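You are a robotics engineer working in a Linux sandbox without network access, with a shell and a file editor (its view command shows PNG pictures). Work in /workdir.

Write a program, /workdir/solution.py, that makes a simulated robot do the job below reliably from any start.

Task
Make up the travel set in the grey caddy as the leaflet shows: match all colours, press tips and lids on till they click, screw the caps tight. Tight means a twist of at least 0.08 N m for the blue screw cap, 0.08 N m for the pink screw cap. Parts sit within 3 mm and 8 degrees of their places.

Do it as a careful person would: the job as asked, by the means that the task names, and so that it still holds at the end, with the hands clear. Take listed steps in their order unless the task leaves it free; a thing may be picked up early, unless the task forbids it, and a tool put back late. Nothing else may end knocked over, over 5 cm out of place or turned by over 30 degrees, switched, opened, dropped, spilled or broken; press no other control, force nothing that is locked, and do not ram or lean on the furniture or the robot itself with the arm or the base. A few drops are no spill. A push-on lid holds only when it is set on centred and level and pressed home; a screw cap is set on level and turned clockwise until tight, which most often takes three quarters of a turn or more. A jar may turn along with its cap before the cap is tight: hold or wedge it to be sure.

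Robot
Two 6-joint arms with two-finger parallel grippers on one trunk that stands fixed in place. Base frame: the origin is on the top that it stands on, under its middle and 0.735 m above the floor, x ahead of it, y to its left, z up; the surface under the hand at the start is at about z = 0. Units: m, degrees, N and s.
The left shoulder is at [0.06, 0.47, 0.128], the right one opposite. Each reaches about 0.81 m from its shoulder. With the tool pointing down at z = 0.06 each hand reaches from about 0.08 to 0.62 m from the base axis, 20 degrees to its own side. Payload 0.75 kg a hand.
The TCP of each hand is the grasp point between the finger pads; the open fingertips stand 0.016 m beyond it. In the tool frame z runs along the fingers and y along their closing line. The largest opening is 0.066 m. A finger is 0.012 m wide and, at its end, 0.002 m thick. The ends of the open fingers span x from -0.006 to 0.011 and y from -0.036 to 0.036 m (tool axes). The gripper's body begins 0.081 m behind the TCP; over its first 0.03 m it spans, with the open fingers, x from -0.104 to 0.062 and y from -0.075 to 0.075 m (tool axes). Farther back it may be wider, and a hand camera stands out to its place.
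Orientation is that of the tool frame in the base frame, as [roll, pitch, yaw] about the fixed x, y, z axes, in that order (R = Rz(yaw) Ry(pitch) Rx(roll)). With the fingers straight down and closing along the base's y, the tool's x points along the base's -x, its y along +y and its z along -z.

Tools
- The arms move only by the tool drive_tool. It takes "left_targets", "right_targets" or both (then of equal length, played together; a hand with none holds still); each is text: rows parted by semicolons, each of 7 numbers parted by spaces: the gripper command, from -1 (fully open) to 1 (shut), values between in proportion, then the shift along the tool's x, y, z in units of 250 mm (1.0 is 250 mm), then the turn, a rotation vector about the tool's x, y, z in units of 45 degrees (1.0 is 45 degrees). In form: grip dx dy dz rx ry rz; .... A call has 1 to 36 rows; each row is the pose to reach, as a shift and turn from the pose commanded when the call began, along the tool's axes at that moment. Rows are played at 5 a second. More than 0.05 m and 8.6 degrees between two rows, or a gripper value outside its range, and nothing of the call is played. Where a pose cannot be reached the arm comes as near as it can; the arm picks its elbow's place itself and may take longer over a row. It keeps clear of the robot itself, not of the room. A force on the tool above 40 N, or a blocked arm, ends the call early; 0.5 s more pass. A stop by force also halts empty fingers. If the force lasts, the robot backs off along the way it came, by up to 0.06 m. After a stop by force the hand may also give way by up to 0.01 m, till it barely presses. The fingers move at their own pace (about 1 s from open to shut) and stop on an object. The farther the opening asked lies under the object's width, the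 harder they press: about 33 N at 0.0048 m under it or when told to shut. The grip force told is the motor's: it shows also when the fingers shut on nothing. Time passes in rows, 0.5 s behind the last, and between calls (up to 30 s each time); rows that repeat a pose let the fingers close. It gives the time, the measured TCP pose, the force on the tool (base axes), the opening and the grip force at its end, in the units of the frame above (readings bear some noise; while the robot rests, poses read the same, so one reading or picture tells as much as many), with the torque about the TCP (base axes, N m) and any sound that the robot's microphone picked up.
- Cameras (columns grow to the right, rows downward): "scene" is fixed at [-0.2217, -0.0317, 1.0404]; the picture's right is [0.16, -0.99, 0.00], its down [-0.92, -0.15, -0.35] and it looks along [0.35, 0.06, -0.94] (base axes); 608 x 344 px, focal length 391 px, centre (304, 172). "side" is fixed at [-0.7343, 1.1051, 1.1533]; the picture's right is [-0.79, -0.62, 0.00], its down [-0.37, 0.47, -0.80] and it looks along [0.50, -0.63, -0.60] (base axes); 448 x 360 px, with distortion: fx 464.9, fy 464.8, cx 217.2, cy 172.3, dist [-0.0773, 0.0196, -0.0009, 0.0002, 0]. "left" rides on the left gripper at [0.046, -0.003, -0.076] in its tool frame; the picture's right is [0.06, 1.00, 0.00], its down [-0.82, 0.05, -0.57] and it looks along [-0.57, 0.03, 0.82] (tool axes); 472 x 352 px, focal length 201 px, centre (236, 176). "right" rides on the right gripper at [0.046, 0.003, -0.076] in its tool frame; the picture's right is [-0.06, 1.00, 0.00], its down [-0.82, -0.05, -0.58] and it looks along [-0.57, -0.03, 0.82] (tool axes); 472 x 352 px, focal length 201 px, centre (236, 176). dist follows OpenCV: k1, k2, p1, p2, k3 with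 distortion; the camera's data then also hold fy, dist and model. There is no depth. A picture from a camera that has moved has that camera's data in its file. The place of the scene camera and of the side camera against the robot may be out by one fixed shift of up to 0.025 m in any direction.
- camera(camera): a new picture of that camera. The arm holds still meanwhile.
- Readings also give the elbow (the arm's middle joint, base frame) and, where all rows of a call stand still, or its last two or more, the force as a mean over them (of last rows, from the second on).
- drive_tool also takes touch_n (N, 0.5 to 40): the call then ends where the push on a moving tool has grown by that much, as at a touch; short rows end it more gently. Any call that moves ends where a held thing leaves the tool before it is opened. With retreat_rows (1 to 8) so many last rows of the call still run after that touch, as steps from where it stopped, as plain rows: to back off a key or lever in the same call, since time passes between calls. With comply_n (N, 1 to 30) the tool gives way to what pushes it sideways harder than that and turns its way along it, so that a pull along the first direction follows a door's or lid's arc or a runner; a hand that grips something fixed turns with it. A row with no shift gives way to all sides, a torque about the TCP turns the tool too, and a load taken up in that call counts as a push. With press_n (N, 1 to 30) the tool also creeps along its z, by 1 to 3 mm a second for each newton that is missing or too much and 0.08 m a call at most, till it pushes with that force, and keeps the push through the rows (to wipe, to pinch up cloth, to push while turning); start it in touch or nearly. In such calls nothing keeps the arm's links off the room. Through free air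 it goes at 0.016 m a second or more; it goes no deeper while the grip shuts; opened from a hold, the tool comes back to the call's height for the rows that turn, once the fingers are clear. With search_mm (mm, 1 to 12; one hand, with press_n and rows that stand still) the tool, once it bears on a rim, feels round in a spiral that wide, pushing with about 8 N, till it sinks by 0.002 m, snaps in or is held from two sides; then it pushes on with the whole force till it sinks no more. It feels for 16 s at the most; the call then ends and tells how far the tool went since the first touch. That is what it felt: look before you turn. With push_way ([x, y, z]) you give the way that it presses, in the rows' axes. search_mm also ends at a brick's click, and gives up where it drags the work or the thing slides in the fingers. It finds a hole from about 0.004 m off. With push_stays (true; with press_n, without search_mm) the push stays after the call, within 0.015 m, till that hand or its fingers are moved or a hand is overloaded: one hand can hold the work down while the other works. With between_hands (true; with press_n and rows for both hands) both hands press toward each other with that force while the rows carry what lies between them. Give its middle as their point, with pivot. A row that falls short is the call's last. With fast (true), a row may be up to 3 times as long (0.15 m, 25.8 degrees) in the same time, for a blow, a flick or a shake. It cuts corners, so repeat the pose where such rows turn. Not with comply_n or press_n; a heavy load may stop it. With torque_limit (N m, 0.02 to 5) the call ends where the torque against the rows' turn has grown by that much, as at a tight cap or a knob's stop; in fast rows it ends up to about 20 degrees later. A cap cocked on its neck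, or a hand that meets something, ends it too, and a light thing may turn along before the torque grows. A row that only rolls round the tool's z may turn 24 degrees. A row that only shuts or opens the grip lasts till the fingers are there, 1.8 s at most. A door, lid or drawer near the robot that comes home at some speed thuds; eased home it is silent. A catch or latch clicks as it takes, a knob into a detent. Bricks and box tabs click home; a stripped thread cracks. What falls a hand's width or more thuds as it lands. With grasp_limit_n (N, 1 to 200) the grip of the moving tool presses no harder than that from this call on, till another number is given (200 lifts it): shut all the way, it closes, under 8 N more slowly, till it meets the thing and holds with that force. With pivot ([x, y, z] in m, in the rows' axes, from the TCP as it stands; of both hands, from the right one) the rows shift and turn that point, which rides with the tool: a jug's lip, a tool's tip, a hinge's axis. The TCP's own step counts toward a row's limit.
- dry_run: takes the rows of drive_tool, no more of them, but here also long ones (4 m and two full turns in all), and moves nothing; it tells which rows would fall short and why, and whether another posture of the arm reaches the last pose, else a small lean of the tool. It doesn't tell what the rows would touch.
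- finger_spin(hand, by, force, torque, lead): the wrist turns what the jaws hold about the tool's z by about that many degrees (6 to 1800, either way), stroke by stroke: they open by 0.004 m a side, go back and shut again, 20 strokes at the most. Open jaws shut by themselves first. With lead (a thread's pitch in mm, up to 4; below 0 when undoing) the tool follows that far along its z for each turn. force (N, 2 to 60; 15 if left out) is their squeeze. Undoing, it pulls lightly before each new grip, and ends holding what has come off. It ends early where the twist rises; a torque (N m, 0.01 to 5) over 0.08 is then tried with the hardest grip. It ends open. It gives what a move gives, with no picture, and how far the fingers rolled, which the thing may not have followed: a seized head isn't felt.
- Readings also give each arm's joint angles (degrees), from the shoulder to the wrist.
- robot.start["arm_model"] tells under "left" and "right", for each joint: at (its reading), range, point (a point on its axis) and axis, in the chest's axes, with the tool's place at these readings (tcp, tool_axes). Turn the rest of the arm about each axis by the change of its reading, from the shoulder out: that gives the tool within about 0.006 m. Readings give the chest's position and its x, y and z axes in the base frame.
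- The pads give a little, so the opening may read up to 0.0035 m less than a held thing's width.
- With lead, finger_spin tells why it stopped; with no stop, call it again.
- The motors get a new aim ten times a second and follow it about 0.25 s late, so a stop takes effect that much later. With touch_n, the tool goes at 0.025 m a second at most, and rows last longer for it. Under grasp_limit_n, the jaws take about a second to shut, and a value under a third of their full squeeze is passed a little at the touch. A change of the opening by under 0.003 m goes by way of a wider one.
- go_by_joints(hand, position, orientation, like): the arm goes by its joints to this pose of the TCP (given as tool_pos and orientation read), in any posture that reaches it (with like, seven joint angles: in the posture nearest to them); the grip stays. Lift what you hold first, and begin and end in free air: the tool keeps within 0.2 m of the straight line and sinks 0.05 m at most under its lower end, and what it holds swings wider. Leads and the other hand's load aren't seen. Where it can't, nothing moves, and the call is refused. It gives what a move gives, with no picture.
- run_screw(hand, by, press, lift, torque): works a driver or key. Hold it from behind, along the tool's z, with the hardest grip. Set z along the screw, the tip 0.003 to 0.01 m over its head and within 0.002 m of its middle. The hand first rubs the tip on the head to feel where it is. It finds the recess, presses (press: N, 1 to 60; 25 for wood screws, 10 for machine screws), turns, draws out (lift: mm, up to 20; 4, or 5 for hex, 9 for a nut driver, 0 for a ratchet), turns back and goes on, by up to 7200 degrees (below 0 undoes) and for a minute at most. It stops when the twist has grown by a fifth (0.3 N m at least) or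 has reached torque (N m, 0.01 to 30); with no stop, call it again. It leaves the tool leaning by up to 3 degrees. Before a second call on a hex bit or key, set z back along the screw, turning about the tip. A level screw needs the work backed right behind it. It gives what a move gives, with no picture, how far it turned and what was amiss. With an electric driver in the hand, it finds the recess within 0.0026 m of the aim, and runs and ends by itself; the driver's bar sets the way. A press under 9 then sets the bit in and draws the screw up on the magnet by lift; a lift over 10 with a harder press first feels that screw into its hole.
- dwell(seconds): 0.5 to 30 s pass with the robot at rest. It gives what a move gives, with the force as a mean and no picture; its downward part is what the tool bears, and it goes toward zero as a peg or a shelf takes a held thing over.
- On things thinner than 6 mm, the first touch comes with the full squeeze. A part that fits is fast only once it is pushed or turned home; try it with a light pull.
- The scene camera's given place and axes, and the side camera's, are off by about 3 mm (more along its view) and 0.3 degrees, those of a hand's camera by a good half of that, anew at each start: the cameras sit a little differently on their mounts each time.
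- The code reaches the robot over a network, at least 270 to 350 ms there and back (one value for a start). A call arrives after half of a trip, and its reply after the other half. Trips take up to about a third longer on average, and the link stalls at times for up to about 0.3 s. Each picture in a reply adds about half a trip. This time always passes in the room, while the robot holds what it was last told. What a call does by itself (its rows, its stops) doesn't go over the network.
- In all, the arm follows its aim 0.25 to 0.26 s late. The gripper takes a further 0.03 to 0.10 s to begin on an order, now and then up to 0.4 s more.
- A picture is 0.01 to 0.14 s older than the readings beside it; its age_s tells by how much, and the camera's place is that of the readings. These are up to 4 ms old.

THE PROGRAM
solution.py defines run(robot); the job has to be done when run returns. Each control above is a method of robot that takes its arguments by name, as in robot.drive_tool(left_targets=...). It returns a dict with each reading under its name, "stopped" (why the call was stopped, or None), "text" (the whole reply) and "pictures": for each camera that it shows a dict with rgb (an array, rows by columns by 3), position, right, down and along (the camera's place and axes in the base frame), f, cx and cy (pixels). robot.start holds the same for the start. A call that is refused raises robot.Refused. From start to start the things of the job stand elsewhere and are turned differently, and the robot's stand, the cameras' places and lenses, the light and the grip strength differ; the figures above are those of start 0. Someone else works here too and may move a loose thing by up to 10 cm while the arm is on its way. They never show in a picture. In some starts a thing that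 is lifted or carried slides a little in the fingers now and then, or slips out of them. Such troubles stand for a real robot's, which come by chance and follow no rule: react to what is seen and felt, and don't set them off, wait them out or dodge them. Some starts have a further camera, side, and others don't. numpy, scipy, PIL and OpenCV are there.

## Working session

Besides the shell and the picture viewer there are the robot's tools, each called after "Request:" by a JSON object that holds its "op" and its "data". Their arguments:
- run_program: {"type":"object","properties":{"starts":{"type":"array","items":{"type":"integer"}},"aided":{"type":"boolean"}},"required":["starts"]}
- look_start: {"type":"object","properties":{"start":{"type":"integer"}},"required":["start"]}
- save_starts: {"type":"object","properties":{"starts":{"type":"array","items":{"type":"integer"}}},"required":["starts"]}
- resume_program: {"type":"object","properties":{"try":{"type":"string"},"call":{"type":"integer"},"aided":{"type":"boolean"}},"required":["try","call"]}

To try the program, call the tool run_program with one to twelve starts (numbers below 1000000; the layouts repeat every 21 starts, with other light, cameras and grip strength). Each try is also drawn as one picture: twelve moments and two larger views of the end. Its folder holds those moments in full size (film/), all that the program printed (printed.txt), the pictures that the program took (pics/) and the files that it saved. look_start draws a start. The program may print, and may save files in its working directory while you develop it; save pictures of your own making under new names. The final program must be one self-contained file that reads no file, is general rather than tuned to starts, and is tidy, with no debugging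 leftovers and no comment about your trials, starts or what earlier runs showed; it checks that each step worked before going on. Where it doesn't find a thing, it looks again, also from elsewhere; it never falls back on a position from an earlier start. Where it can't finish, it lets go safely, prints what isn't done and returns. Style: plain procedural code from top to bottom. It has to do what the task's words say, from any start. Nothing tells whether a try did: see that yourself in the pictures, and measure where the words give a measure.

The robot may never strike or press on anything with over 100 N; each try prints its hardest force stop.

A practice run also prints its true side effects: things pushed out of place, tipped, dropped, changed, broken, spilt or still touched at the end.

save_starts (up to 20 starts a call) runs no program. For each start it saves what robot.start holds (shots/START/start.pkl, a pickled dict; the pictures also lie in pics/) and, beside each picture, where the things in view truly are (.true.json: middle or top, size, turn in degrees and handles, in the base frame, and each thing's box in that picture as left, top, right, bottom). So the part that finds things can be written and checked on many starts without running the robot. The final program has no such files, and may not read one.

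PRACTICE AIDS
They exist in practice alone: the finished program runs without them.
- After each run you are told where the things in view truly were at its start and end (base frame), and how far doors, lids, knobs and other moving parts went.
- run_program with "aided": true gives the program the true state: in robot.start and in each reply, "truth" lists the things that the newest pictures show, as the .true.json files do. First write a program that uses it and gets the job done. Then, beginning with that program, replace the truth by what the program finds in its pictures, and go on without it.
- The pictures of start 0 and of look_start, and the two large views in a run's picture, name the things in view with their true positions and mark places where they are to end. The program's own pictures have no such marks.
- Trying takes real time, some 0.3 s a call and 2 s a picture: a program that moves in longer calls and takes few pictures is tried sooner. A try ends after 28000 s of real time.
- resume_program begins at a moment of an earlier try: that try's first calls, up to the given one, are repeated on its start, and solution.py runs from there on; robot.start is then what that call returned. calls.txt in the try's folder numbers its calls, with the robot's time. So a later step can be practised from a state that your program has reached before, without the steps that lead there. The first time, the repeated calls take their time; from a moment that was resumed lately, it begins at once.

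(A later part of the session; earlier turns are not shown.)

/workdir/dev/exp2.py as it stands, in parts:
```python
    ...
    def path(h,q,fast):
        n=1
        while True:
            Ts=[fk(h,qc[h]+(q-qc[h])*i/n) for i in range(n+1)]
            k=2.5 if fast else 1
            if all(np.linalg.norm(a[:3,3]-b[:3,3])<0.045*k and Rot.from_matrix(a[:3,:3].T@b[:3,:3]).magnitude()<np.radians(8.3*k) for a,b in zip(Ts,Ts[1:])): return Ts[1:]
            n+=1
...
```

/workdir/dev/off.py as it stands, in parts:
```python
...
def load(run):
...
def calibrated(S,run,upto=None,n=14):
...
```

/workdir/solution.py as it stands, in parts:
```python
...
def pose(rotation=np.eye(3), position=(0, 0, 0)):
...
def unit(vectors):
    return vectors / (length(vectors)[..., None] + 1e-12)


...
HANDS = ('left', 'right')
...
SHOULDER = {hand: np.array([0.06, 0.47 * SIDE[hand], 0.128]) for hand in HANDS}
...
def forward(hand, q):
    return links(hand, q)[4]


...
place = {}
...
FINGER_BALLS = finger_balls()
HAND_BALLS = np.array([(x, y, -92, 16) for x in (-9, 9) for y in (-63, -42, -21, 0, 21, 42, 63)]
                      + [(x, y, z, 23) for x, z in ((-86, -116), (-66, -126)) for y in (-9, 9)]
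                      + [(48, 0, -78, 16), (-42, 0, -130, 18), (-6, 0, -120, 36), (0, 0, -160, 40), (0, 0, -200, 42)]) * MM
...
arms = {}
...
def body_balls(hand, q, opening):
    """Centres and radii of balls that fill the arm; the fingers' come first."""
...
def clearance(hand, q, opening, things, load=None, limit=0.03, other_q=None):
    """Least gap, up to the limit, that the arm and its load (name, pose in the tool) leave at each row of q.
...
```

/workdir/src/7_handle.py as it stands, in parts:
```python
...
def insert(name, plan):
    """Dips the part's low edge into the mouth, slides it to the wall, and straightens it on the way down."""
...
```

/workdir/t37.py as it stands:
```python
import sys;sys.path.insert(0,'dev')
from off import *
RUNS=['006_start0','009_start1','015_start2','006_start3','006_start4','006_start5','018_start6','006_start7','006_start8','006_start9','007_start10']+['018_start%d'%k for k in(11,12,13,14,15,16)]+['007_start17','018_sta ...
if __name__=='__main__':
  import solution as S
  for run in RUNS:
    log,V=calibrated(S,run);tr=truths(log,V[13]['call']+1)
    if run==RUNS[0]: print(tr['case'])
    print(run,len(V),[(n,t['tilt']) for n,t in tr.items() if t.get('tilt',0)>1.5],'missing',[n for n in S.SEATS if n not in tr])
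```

View /workdir/v/a.png

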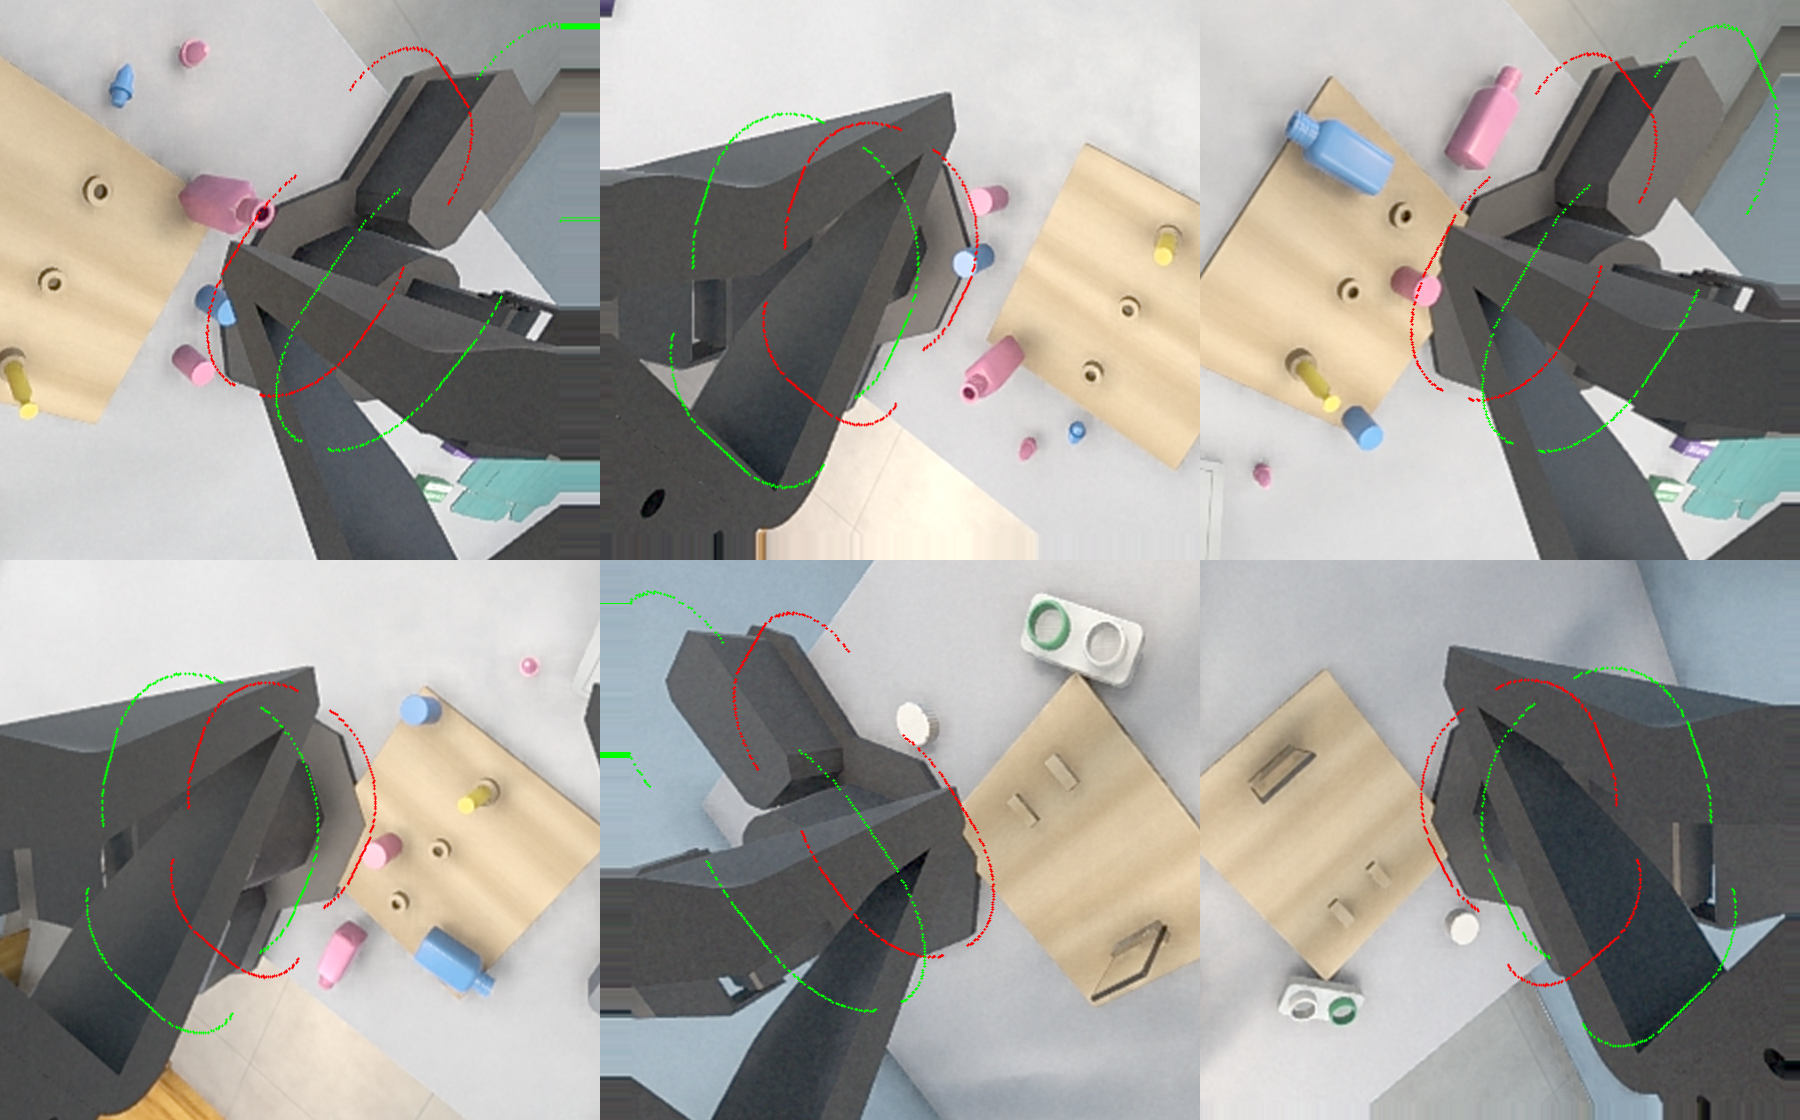

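```bash
cd /workdir && cat dev/x_body.py; grep -l "dry_run" runs/*/calls.txt; ls runs/005_start0; head -c 2500 runs/005_start0/dbg.txt
```

```text
def experiment(robot):
    import re,zlib
    begin(robot)
    hand='right'
    for h in HANDS: travel(h,home(h),OPEN)
    seed=int(abs(robot.start['left_tool_pos'][0]*1e4+robot.start['right_tool_pos'][1]*1e5))
    rng=np.random.default_rng(seed);data=[]
    t0=_time.time()
    for opening in (OPEN,0.03):
      play(hand,[arms[hand]['aim']]*5,opening)
      n=0
      while n<330:
        kind=rng.choice(['base','base','mast'])
        c=SHOULDER[hand]*[1,1,0] if kind=='base' else np.zeros(3)
        a=rng.uniform(-10,140)*DEG if kind=='base' else rng.uniform(-140,60)*DEG
        r=rng.uniform(0.07,0.16) if kind=='base' else rng.uniform(0.03,0.11)
        tilt=rng.uniform(0,50);ta=rng.uniform(0,7)
        T=pointing_down(c[0]+r*np.cos(a),c[1]+r*np.sin(a),rng.uniform(0.005,0.08),rng.uniform(-180,180),tilt*np.cos(ta),tilt*np.sin(ta))
        a+=rng.normal(0,0.3);d=unit(np.array([np.cos(a),np.sin(a),rng.uniform(0,1)]))*0.13
        qs=backward(hand,shift(*(d[:,None]*np.linspace(1,0,14)))@T)
        ok=within_range(qs,1*DEG)
        if not ok[:6].all(): continue
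        qs=qs[:np.argmin(ok) if not ok.all() else 14]
        body={k:place[k] for k in('mast','mast foot','right base')}
        cl=clearance(hand,qs,opening,body,limit=0.06)
        if cl[0]<0.03 or cl[-1]>0.012: continue
        q0=arms[hand]['aim']
        pre=q0+(qs[0]-q0)*np.linspace(0,1,9)[1:-1,None]
        if clearance(hand,pre,opening,body,limit=0.06).min()<0.03: continue
        rep=robot.dry_run(right_targets=as_rows(hand,q0,np.vstack([pre,qs]),opening))
        data.append((opening,kind,qs,len(pre),[l for l in rep['text'].split('\n')]));n+=1
    _pickle.dump(data,open('body.pkl','wb'))
runs/003_start0/calls.txt
runs/004_start13/calls.txt
runs/004_start6/calls.txt
runs/008_start1/calls.txt
runs/008_start2/calls.txt
calls.txt
film
film.png
log.pkl
out.txt
pics
printed.txt
solution.pyhead: cannot open 'runs/005_start0/dbg.txt' for reading: No such file or directory
```

```bash
cd /workdir && ls runs/008_start1 runs/008_start2; cat > t47.py <<'E'
from t37 import *
import solution as S,re,collections
from solution import *
log,V=calibrated(S,RUNS[1])
for h in HANDS: arms[h].update(error=np.zeros(6),flex=np.zeros(6),base=pose())
D=sum((pickle.load(open('runs/008_start%d/body.pkl'%k,'rb')) for k in(1,2)),[])
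print(len(D));c=collections.Counter()
for op,kind,qs,n,txt in D:
    c[re.sub(r'[-\d.]+','#',' '.join(t for t in txt if t and not t.startswith(('left','right_','chest','t:'))))[:260]]+=1
for k,v in c.most_common(6): print(v,k)
for d in D[:4]: print(d[1],d[3],len(d[2]),[t for t in d[4] if t and not t.startswith(('left','right_','chest','t:'))])
E
python t47.py; ls -t t*.py | head -30 | tr '\n' ' '; grep -l body.pkl t*.py
```

```text
runs/008_start1:
body.pkl
calls.txt
dbg.txt
film
film.png
log.pkl
pics
printed.txt
solution.py

runs/008_start2:
body.pkl
calls.txt
dbg.txt
film
film.png
log.pkl
pics
printed.txt
solution.py
1320
142 right hand would fall short: row #, #, #, # (row #: the arm would meet the robot's body; short by # m and # degrees; no clear posture reaches the last pose from here)
135 right hand would fall short: row #, #, #, #, # (row #: the arm would meet the robot's body; short by # m and # degrees; no clear posture reaches the last pose from here)
124 right hand would fall short: row #, #, #, #, #, # (row #: the arm would meet the robot's body; short by # m and # degrees; no clear posture reaches the last pose from here)
109 right hand would fall short: row #, #, #, #, #, #, # (row #: the arm would meet the robot's body; short by # m and # degrees; no clear posture reaches the last pose from here)
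100 every row is in reach
86 right hand would fall short: row #, #, # (row #: the arm would meet the robot's body; short by # m and # degrees; no clear posture reaches the last pose from here)
base 7 14 ["right hand would fall short: row 18, 19, 20, 21 (row 18: the arm would meet the robot's body; short by 0.012 m and 0.0 degrees; no clear posture reaches the last pose from here)"]
mast 7 14 ['every row is in reach']
mast 7 14 ["right hand would fall short: row 14, 15, 16, 17, 18, 19, 20, 21 (row 14: the arm would meet the robot's body; short by 0.003 m and 0.0 degrees; no clear posture reaches the last pose from here)"]
mast 7 14 ["right hand would fall short: row 19, 20, 21 (row 19: the arm would meet the robot's body; short by 0.005 m and 0.0 degrees; no clear posture reaches the last pose from here; it does with the tool turned by [9.0, -12.0, -2.0] degrees about the base axes)"]
t47.py t46.py t45.py t44.py t43.py t42.py t39.py t41.py t40.py t38.py t37.py t36.py t35.py t34.py t33.py t32.py t31.py t30.py t29.py t28.py t27.py t26.py t25.py t24.py t23.py t22.py t21.py t20.py t19.py t18.py t23.py
t24.py
t25.py
t26.py
t47.py
```

```bash
cd /workdir && cat > t47.py <<'E'
from t37 import *
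import solution as S,re,collections
from solution import *
log,V=calibrated(S,RUNS[1])
for h in HANDS: arms[h].update(error=np.zeros(6),flex=np.zeros(6),base=pose())
D=sum((pickle.load(open('runs/008_start%d/body.pkl'%k,'rb')) for k in(1,2)),[])
ok=[];bad=[]
for op,kind,qs,n,txt in D:
    if kind!='base': continue
    t=' '.join(txt);m=re.search(r"\(row (\d+): the arm would meet the robot's body; short by ([\d.]+) m",t)
    if m:
        k=int(m.group(1))-1-n
        if k<1: continue
        T=forward('right',qs[k]);d=unit(forward('right',qs[k-1])[:3,3]-T[:3,3])
        ok.append((op,qs[k-1]));bad.append((op,qs[k],float(m.group(2))))
    elif 'every row' in t: ok.append((op,qs[-1]))
print(len(ok),len(bad))
P=[]
for op,q in ok:
    c,r=body_balls('right',q,op);n=2*len(FINGER_BALLS)+len(HAND_BALLS)-2;P.append(np.c_[c-SHOULDER['right']*[1,1,0],r][:n])
P=np.vstack(P)*1000;az=np.degrees(np.arctan2(P[:,1],P[:,0]));rr=np.hypot(P[:,0],P[:,1])-P[:,3]
A=np.arange(-15,166,15);print('z\\az ',' '.join('%4d'%a for a in A[:-1]+7))
for z in(0,15,30,45,60,75,90,105,120,135,150,165):
    print('%4d '%z,' '.join('%4.0f'%np.min(rr[(az>=a)&(az<a+15)&(P[:,2]>=z)&(P[:,2]<z+15)],initial=999) for a in A[:-1]))
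pickle.dump((ok,bad),open('v/body.pkl','wb'))
B={'right base':place['right base']}
print('ok gaps',np.percentile([clearance('right',q,op,{'left base':B['right base']},limit=0.06)[0]*1000 for op,q in ok],[0,1,5,25,50,75]))
print('bad gaps',np.percentile([clearance('right',q,op,{'left base':B['right base']},limit=0.06)[0]*1000 for op,q,s in bad],[5,25,50,75,95,99,100]))
E
python t47.py
```

```text
850 816
z\az    -8    7   22   37   52   67   82   97  112  127  142  157
   0   118  101  111  114  113  105  116  110  105  117  127  999
  15   114  102  114  112  113  104  107  108  107  109  121  999
  30   110  104  115  111  110  102  107  111  112  109  118  999
  45   109  107  110  116  110  101  107  114  110  116  115  145
  60   109  109  110  116  109  100  104  112  109  112  113  140
  75   100   95   92   86   79   98  101  105  107  107  108  146
  90    90   73   73   77   79   74   66   92   86   98  101  116
 105    60   65   66   60   62   62   71   64   65   87   92   93
 120    53   61   36   47   49   51   54   47   60   62   82  106
 135    44   43   44   48   51   51   48   42   66   65   75  102
 150    41   26   36   28   47   42   56   55   46   36   69   61
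 165    30   32   18   42   32   42   36   42   57   38   60   73
ok gaps [-32.47 -24.45 -16.52  -7.28  -1.33   2.92]
bad gaps [-19.43 -11.86  -6.99  -3.51   0.89   3.85   7.18]
```

```bash
cd /workdir && cat runs/0*/dbg.txt | grep -a "   >" | sed 's/^\[[0-9 ]*\]//; s/[-0-9.]\+/#/g' | cut -c1-330 | sort | uniq -c | sort -rn | head -20; grep -a -A14 "sink" runs/015_start2/dbg.txt | grep -a -v "trim\|caddy\|held\|loose" | cut -c1-130 | sed -n 1,140p
```

```text
    142     > dry_run right hand would fall short: row #, #, #, # (row #: the arm would meet the robot's body; short by # m and # degrees; no clear posture reaches the last pose from here)
    135     > dry_run right hand would fall short: row #, #, #, #, # (row #: the arm would meet the robot's body; short by # m and # degrees; no clear posture reaches the last pose from here)
    124     > dry_run right hand would fall short: row #, #, #, #, #, # (row #: the arm would meet the robot's body; short by # m and # degrees; no clear posture reaches the last pose from here)
    109     > dry_run right hand would fall short: row #, #, #, #, #, #, # (row #: the arm would meet the robot's body; short by # m and # degrees; no clear posture reaches the last pose from here)
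     86     > dry_run right hand would fall short: row #, #, # (row #: the arm would meet the robot's body; short by # m and # degrees; no clear posture reaches the last pose from here)
     80     > dry_run right hand would fall short: row #, #, #, #, #, #, #, # (row #: the arm would meet the robot's body; short by # m and # degrees; no clear posture reaches the last pose from here)
     64     > dry_run right hand would fall short: row # (row #: the arm would meet the robot's body; short by # m and # degrees; no clear posture reaches the last pose from here; it does with the tool turned by [#, #, #] degrees about the base axes)
     57     > dry_run right hand would fall short: row #, #, #, #, #, #, #, #, #, #, #, #, #, # (row #: joint # at its end (# is at the shoulder); short by # m and # degrees; no clear posture reaches the last pose from here)
     56     > dry_run right hand would fall short: row #, # (row #: the arm would meet the robot's body; short by # m and # degrees; no clear posture reaches the last pose from here)
     47     > dry_run right hand would fall short: row #, #, # (row #: the arm would meet the robot's body; short by # m and # degrees; no clear posture reaches the last pose from here; it does with the tool turned by [#, #, #] degrees about the base axes)
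     47     > dry_run right hand would fall short: row #, # (row #: the arm would meet the robot's body; short by # m and # degrees; no clear posture reaches the last pose from here; it does with the tool turned by [#, #, #] degrees about the base axes)
     46     > dry_run right hand would fall short: row #, #, #, #, #, #, #, #, # (row #: the arm would meet the robot's body; short by # m and # degrees; no clear posture reaches the last pose from here)
     43     > dry_run right hand would fall short: row #, #, #, #, #, #, #, #, #, #, #, #, #, #, # (row #: joint # at its end (# is at the shoulder); short by # m and # degrees; no clear posture reaches the last pose from here)
     28     > dry_run right hand would fall short: row #, #, #, # (row #: the arm would meet the robot's body; short by # m and # degrees; no clear posture reaches the last pose from here; it does with the tool turned by [#, #, #] degrees about the base axes)
     17     > dry_run right hand would fall short: row #, #, #, #, #, #, #, #, #, #, #, #, #, # (row #: joint # at its end (# is at the shoulder); short by # m and # degrees; no clear posture reaches the last pose from here; it does with the tool turned by [#, #, #] degrees about the base axes)
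     16     > dry_run right hand would fall short: row #, #, #, #, #, #, #, #, #, # (row #: the arm would meet the robot's body; short by # m and # degrees; no clear posture reaches the last pose from here)
     16     > dry_run right hand would fall short: row # (row #: the arm would meet the robot's body; short by # m and # degrees; no clear posture reaches the last pose from here)
     15     > dry_run right hand would fall short: row #, #, #, #, #, #, #, #, #, #, #, #, #, #, #, # (row #: joint # at its end (# is at the shoulder); short by # m and # degrees; no clear posture reaches the last pose from here)
     15     > dry_run right hand would fall short: row #, #, #, #, #, #, #, #, #, #, #, #, #, #, # (row #: joint # at its end (# is at the shoulder); short by # m and # degrees; no clear posture reaches the last pose from here; it does with the tool turned by [#, #, #] degrees about the base axes)
     15     > dry_run right hand would fall short: row #, #, #, #, # (row #: the arm would meet the robot's body; short by # m and # degrees; no clear posture reaches the last pose from here; it does with the tool turned by [#, #, #] degrees about the base axes)
[67 102]   sink [ 1.99  0.9  -8.12  0.39 -0.28 -0.36] 1.80
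[67 102] CHECKPOINT in blue bottle call 67
[68 104]   down -11.12 [  2.13   0.75 -10.53   0.32  -0.35  -0.35] 1.70
[69 106]   down -14.12 [  1.96   0.85 -14.05   0.18  -0.34  -0.24] 1.10
[70 107]   down -17.12 [  1.94   1.05 -17.06   0.26  -0.28  -0.24] 1.70
[71 108]   down -20.12 [  2.15   0.98 -19.57   0.11  -0.41  -0.13] 1.20
[72 110]   down -23.12 [  2.16   0.98 -21.08   0.11  -0.41  -0.13] 8.50
[76 114]   seated blue bottle 0.84 70.73 [-0.32  0.07 -0.03 -0.38  0.05  0.16]
[76 114]   truth [0.008, 0.074]
[76 114] CHECKPOINT blue bottle call 76
[76 114] blue tip {'cost': 0.01, 'hand': 'left', 'pinch': (0, 15.5, 2), 'slant': 0.0, 'spin': 0.52, 'opening': 0.03, 'release': 0.
--
[96 145]   sink [ 1.37  0.19 -7.31 -0.07  0.24  0.05] 2.40
[96 145] CHECKPOINT in blue tip call 96
[97 146]    > drive_tool heard: snap
[97 146]   down -10.31 [ 2.1   0.46 -8.52  0.07 -0.09  0.05] 7.40
[101 150]   seated blue tip 0.47 21.67 [ 0.01  0.36 -0.03 -0.42 -0.08 -0.01]
[101 150]   truth [0.067, 0.091]
[101 150] CHECKPOINT blue tip call 101
[101 150] blue cap {'cost': 0.01, 'hand': 'left', 'pinch': (0, 21, 8), 'slant': 0.0, 'spin': 0.0, 'opening': 0.04, 'release': 0.03
[108 163]   gripped 21.40
[108 163]   hold [ 0.32 -0.   -1.98  0.01  0.15  4.45]
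--
[122 184]   sink [-3.36 -0.48 -3.38 -0.12  0.52 -0.34] 0.30
[125 187]   seated blue bottle 0.69 24.35 [-0.22 -0.04  0.    0.12 -1.08 -0.32]
[127 190]   hover [ 1.09 -0.28  4.55 -0.07  5.12  0.15]
[128 191]   dip [ 1.04 -0.81 -0.17 -0.07  5.12  0.16] 1.00
[129 193]   dip [ 1.19 -0.74 -1.98 -0.08  5.02  0.16] 1.00
[130 194]   dip [ 1.24 -0.96 -3.19 -0.08  5.02  0.17] 1.30
[131 196]   slide [ 0.15 -0.54 -4.08 -0.07  5.12  0.07] -0.70
[132 198]   straight [-2.77 -0.63 -4.08 -0.14  0.8  -0.34] -2.00
[133 200]   sink [-1.61 -0.66 -4.28 -0.18  0.5  -0.34] 0.20
[136 203]   seated blue bottle 0.80 25.94 [-0.09 -0.02  0.01  0.02 -0.36 -0.3 ]
[140 208]   hover [ 2.08 -1.73  4.11 -0.24  5.07 -0.3 ]
[141 210]   dip [ 2.09 -1.53 -0.11 -0.24  5.07 -0.29] 1.90
[142 212]   dip [ 2.21 -1.61 -1.92 -0.24  5.07 -0.19] 1.90
[143 213]   dip [ 2.11 -1.54 -3.93 -0.2   4.98 -0.18] 1.30
[144 215]   slide [-0.1  -0.78 -4.51  0.19  5.04  0.4 ] -0.20
[145 217]   straight [-3.52  0.98 -4.1   0.02  1.01  0.42] -0.70
[146 219]   sink [-2.16  2.13 -4.01  0.13  0.51  0.02] -0.50
[149 221]   seated blue bottle 0.75 24.99 [-0.09  0.04  0.01 -0.1  -0.14 -0.38]
[151 225]   hover [ 1.66 -0.49  5.06 -0.1   5.07  0.19]
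[152 226]   dip [ 1.63 -0.35 -0.37 -0.15  4.93  0.  ] 1.70
[153 228]   dip [ 1.41 -0.32 -1.17 -0.15  4.93  0.  ] 0.70
[154 230]   dip [ 1.53 -0.4  -2.28 -0.15  4.93  0.01] 1.60
[155 231]   slide [-0.96  0.17 -3.04  0.16  5.41  0.48] 0.00
[156 234]   straight [-3.81  1.75 -2.36 -0.05  1.2   0.42] -1.20
[157 235]   sink [-2.5   2.68 -2.36  0.25  0.79  0.12] -1.70
[160 238]   seated blue bottle 0.48 16.25 [-0.34 -0.12  0.    0.36 -1.34  0.  ]
[164 244]   hover [1.53 0.79 4.97 0.12 4.96 0.04]
[165 246]   dip [ 1.48  0.93 -0.04  0.22  5.13  0.16] 1.60
[166 247]   dip [ 1.47  0.56 -2.96  0.04  4.87  0.46] 2.30
[167 249]   dip [ 1.32  0.55 -3.46  0.04  4.87  0.46] 2.60
[168 250]   slide [-0.9   1.39 -4.25 -0.01  4.94 -0.24] -0.30
[169 253]   straight [-3.83  0.33 -4.38 -0.03  0.76 -0.01] -1.60
[170 254]   sink [-2.83  0.04 -4.68 -0.    0.62 -0.01] 0.00
[170 254] CHECKPOINT in blue cap call 170
[171 256]   down -7.68 [-2.41  0.07 -4.88 -0.    0.62 -0.01] 5.20
[171 256] CHECKPOINT on blue cap call 171
[172 258]   turned 0 [-0.65 -0.48 -5.43] q6 -31.03 lag [ 0.47  0.35 -0.42] 8.00 [0.08, -0.04, -0.01] 21.40
[173 260]   turned 1 [-0.87 -0.43 -5.84] q6 -61.01 lag [ 0.53  0.2  -0.17] 5.50 [0.14, -0.01, 0.06] 21.40
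[174 262]   turned 2 [-0.64 -0.91 -5.97] q6 -90.92 lag [ 0.56  0.13 -0.21] 3.90 [0.12, -0.01, 0.07] 21.40
[175 264]   turned 3 [-0.29 -0.9  -6.22] q6 -120.77 lag [ 0.05  0.09 -0.26] 4.10 [0.12, -0.01, 0.11] 21.40
[176 266]   turned 4 [-0.81 -1.26 -6.87] q6 -150.58 lag [-0.02  0.14 -0.43] 5.00 [0.11, 0.02, 0.04] 21.40
[176 266]   regrip [  80.01   24.25   82.23   -2.46   74.27 -180.45]
[183 283]   turned 6 [-1.12 -0.8  -6.77] q6 -0.30 lag [ 0.46  0.13 -0.57] 7.80 [-0.11, 0.02, 0.05] 21.40
[184 286]   turned 7 [-0.79 -0.72 -6.84] q6 -29.84 lag [ 0.37  0.3  -0.42] 7.30 [0.1, 0.04, 0.04] 21.40
[185 288]   turned 8 [-0.6  -0.87 -6.94] q6 -59.57 lag [ 0.46  0.17 -0.41] 4.80 [0.05, -0.04, 0.05] 21.40
[186 290]   turned 9 [-0.34 -0.81 -7.57] q6 -89.11 lag [ 0.39  0.19 -0.5 ] 4.40 [0.03, -0.05, 0.06] 21.40
[187 292]   turned 10 [-0.39 -1.51 -7.72] q6 -118.45 lag [ 0.04  0.16 -0.86] 3.30 [-0.05, 0.05, 0.07] 21.40
--
[219 348]   sink [ 2.41 -0.07 -5.09 -0.09 -0.7  -0.01] 3.70
[219 348] CHECKPOINT in case call 219
[220 349]   down -8.09 [ 2.26 -0.15 -5.42 -0.15 -0.58  0.09] 11.30
[224 354]   seated case 0.89 129.52 [-0.42  0.48  0.1   0.44  0.65  0.3 ]
[224 354]   truth [0.022, 0.039]
[224 354] CHECKPOINT case call 224
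[224 354] green lid {'cost': 0.46, 'hand': 'right', 'pinch': (0, 6.5, 4), 'slant': 0.0, 'spin': 2.36, 'opening': 0.05, 'release': 
[231 365]   gripped 27.80
[231 365]   hold [-0.27 -0.   -0.33 -0.01  4.83 -0.2 ]
--
[241 382]   sink [ 0.22 -0.04 -5.84 -0.06 -0.31 -0.06] 2.10
[241 382] CHECKPOINT in green lid call 241
[242 384]   down -8.84 [ 0.18  0.04 -6.35 -0.08 -0.21 -0.05] 9.80
[243 386]    > drive_tool heard: snap
[243 386]   press 8 [ 0.75  0.09 -7.42  0.21 -0.16  0.24] 10.70
[247 390]   seated green lid 0.81 44.71 [-0.16 -0.16 -0.    0.14 -0.06 -0.01]
[247 390]   truth [0.031, 0.043]
[247 390] CHECKPOINT green lid call 247
[247 390] white lid {'cost': 2.47, 'hand': 'right', 'pinch': (0, 6.5, 4), 'slant': 0.0, 'spin': 0.52, 'opening': 0.05, 'release': 
[254 402]   gripped 28.10
--
[265 419]   sink [-0.69 -0.3  -4.5   0.06  0.25  0.11] 6.80
[265 419] CHECKPOINT in white lid call 265
[266 420]   down -7.50 [-0.7  -0.3  -4.5   0.06  0.26  0.01] 8.10
[267 422]    > drive_tool heard: snap
[267 422]   press 8 [ 0.05 -0.48 -5.48  0.23  0.16  0.22] 11.30
[271 426]   seated white lid 0.56 30.21 [ 0.01  0.98  0.05 -0.35 -0.11  0.01]
[271 426]   truth [0.031, 0.043]
[271 426] CHECKPOINT white lid call 271
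[271 426] mirror {'cost': 0.01, 'hand': 'right', 'pinch': (0, 48, 7), 'slant': 0.0, 'spin': 3.14, 'opening': 0.02, 'release': 0.01
[278 436]   gripped 2.80
--
[293 458]   sink [-0.05 -2.06 -6.57 -0.43  0.12  0.09] 0.20
[293 458] CHECKPOINT in mirror call 293
[294 459]   down -9.57 [ 0.61 -1.   -8.53 -0.01 -0.17  0.13] 4.40
[295 460]   down -12.57 [  0.79  -1.28 -11.76  -0.07  -0.09   0.35] 4.50
[296 462]   down -15.57 [  0.76  -1.24 -12.95  -0.    -0.16   0.36] 7.90
[300 466]   seated mirror 0.70 52.92 [ 0.13 -0.05  0.01  0.18  0.03  0.09]
[300 466]   truth [0.015, 0.08]
[300 466] CHECKPOINT mirror call 300
[300 466] applicator {'cost': 0.14, 'hand': 'left', 'pinch': (0, 38, 6), 'slant': 0.21, 'spin': 0.0, 'opening': 0.03, 'release': 0
[308 480]   gripped 10.80
--
[321 499]   sink [ 3.54 -0.46 -7.06 -0.12 -0.9   0.15] -1.20
[321 499] CHECKPOINT in applicator call 321
[322 501]   down -10.06 [  2.08  -0.54 -10.16  -0.19  -0.4    0.18] 2.00
[323 502]   down -13.06 [  1.98  -0.56 -12.77  -0.19  -0.2    0.1 ] 2.50
[324 504]   down -16.06 [  1.85  -0.66 -14.57  -0.19  -0.2    0.1 ] 1.60
[325 505]   down -19.06 [  2.12  -0.8  -17.38  -0.18  -0.1    0.11] 1.70
[326 507]   down -22.06 [  1.54  -0.56 -19.68  -0.18   0.     0.11] 4.00
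[327 508]   down -25.06 [ -0.02  -0.82 -19.98  -0.26   0.41   0.14] 5.60
[331 512]   seated applicator 0.90 55.14 [ 0.07 -0.21  0.06  0.54  0.17 -0.04]
[331 512]   truth [0.008, 0.068]
[331 512] CHECKPOINT applicator call 331
[331 512] real 720 cpu 21
```

```bash
cd /workdir && python - <<'E'
import sys;sys.path.insert(0,'dev')
from off import *
log,_=pickle.load(open('runs/015_start2/log.pkl','rb'))
last=None
for i,e in enumerate(log):
    for t in e[2].get('truth') or []:
        if 'mirror' in t['name'] and (t['foot_top_z'],t['centre'])!=last: last=(t['foot_top_z'],t['centre']);print(i,{k:v for k,v in t.items() if k not in('name','box','boxes')})
E
tail -30 runs/015_start2/out.txt 2>/dev/null | cut -c1-250; cat runs/0*/dbg.txt | grep -a "   >" | grep -av dry_run | sed 's/^\[[0-9 ]*\]//; s/[-0-9.]\+/#/g' | cut -c1-330 | sort | uniq -c | sort -rn | head
```

```text
0 {'centre': [0.206, -0.245, 0.037], 'size': [0.048, 0.004, 0.058], 'yaw': -90.0, 'tilt': 0, 'foot_top_z': [0.008, 0.066]}
278 {'centre': [0.205, -0.245, 0.037], 'size': [0.048, 0.004, 0.058], 'yaw': -91.0, 'tilt': 0, 'foot_top_z': [0.008, 0.066]}
279 {'centre': [0.204, -0.246, 0.067], 'size': [0.048, 0.004, 0.058], 'yaw': -91.0, 'tilt': 0, 'foot_top_z': [0.038, 0.096]}
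281 {'centre': [0.166, -0.092, 0.082], 'size': [0.048, 0.004, 0.058], 'yaw': -82.0, 'tilt': 12, 'foot_top_z': [0.051, 0.113]}
283 {'centre': [0.168, -0.091, 0.066], 'size': [0.048, 0.004, 0.058], 'yaw': -81.0, 'tilt': 11, 'foot_top_z': [0.034, 0.097]}
284 {'centre': [0.168, -0.091, 0.065], 'size': [0.048, 0.004, 0.058], 'yaw': -81.0, 'tilt': 11, 'foot_top_z': [0.034, 0.097]}
285 {'centre': [0.169, -0.095, 0.066], 'size': [0.048, 0.004, 0.058], 'yaw': -83.0, 'tilt': 9, 'foot_top_z': [0.037, 0.095]}
286 {'centre': [0.166, -0.094, 0.067], 'size': [0.048, 0.004, 0.058], 'yaw': -83.0, 'tilt': 10, 'foot_top_z': [0.037, 0.096]}
287 {'centre': [0.168, -0.094, 0.067], 'size': [0.048, 0.004, 0.058], 'yaw': -82.0, 'tilt': 9, 'foot_top_z': [0.037, 0.097]}
288 {'centre': [0.169, -0.096, 0.059], 'size': [0.048, 0.004, 0.058], 'yaw': -82.0, 'tilt': 9, 'foot_top_z': [0.029, 0.088]}
289 {'centre': [0.168, -0.096, 0.056], 'size': [0.048, 0.004, 0.058], 'yaw': -82.0, 'tilt': 9, 'foot_top_z': [0.027, 0.086]}
290 {'centre': [0.168, -0.096, 0.055], 'size': [0.048, 0.004, 0.058], 'yaw': -82.0, 'tilt': 9, 'foot_top_z': [0.026, 0.085]}
291 {'centre': [0.17, -0.095, 0.055], 'size': [0.048, 0.004, 0.058], 'yaw': -82.0, 'tilt': 9, 'foot_top_z': [0.025, 0.084]}
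292 {'centre': [0.166, -0.097, 0.055], 'size': [0.048, 0.004, 0.058], 'yaw': -81.0, 'tilt': 11, 'foot_top_z': [0.022, 0.088]}
293 {'centre': [0.166, -0.1, 0.054], 'size': [0.048, 0.004, 0.058], 'yaw': -81.0, 'tilt': 10, 'foot_top_z': [0.021, 0.086]}
294 {'centre': [0.165, -0.099, 0.052], 'size': [0.048, 0.004, 0.058], 'yaw': -81.0, 'tilt': 11, 'foot_top_z': [0.019, 0.084]}
295 {'centre': [0.166, -0.099, 0.048], 'size': [0.048, 0.004, 0.058], 'yaw': -81.0, 'tilt': 11, 'foot_top_z': [0.015, 0.081]}
296 {'centre': [0.166, -0.099, 0.047], 'size': [0.048, 0.004, 0.058], 'yaw': -81.0, 'tilt': 11, 'foot_top_z': [0.014, 0.08]}
299 {'centre': [0.166, -0.098, 0.047], 'size': [0.048, 0.004, 0.058], 'yaw': -81.0, 'tilt': 9, 'foot_top_z': [0.015, 0.08]}
317 {'centre': [0.166, -0.098, 0.048], 'size': [0.048, 0.004, 0.058], 'yaw': -81.0, 'tilt': 9, 'foot_top_z': [0.015, 0.08]}
320 {'centre': [0.165, -0.097, 0.048], 'size': [0.048, 0.004, 0.058], 'yaw': -82.0, 'tilt': 8, 'foot_top_z': [0.015, 0.08]}
321 {'centre': [0.166, -0.095, 0.039], 'size': [0.048, 0.004, 0.058], 'yaw': -82.0, 'tilt': 0, 'foot_top_z': [0.01, 0.068]}
     10     > drive_tool heard: snap
      9     > drive_tool left hand out of reach, approached as far as the arm can: row # (row #: joint # at its end (# is at the shoulder); short by # m and # degrees)
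      8     > drive_tool left hand out of reach, approached as far as the arm can: row # (row #: the arm would meet the robot's body; short by # m and # degrees)
      2     > drive_tool right hand out of reach, approached as far as the arm can: row # (row #: the arm would meet the robot's body; short by # m and # degrees)
      1     > drive_tool the right upper arm leant on something, up to # N | hardest press of base, trunk or arm so far: # N | stops so far: # | stopped in row # (right hand): the arm was blocked (upper arm on something outside); the commanded pose is now the measured one
      1     > drive_tool the left tool went since the first touch: [#, #, #]
      1     > drive_tool stops so far: #, the hardest at # N | stopped in row # (right hand): the force on the tool passed its limit at # N (the readings are from after the stop); the commanded pose is now the measured one
      1     > drive_tool stopped in row # (left hand): the held thing left the tool; the commanded pose is now the measured one
```

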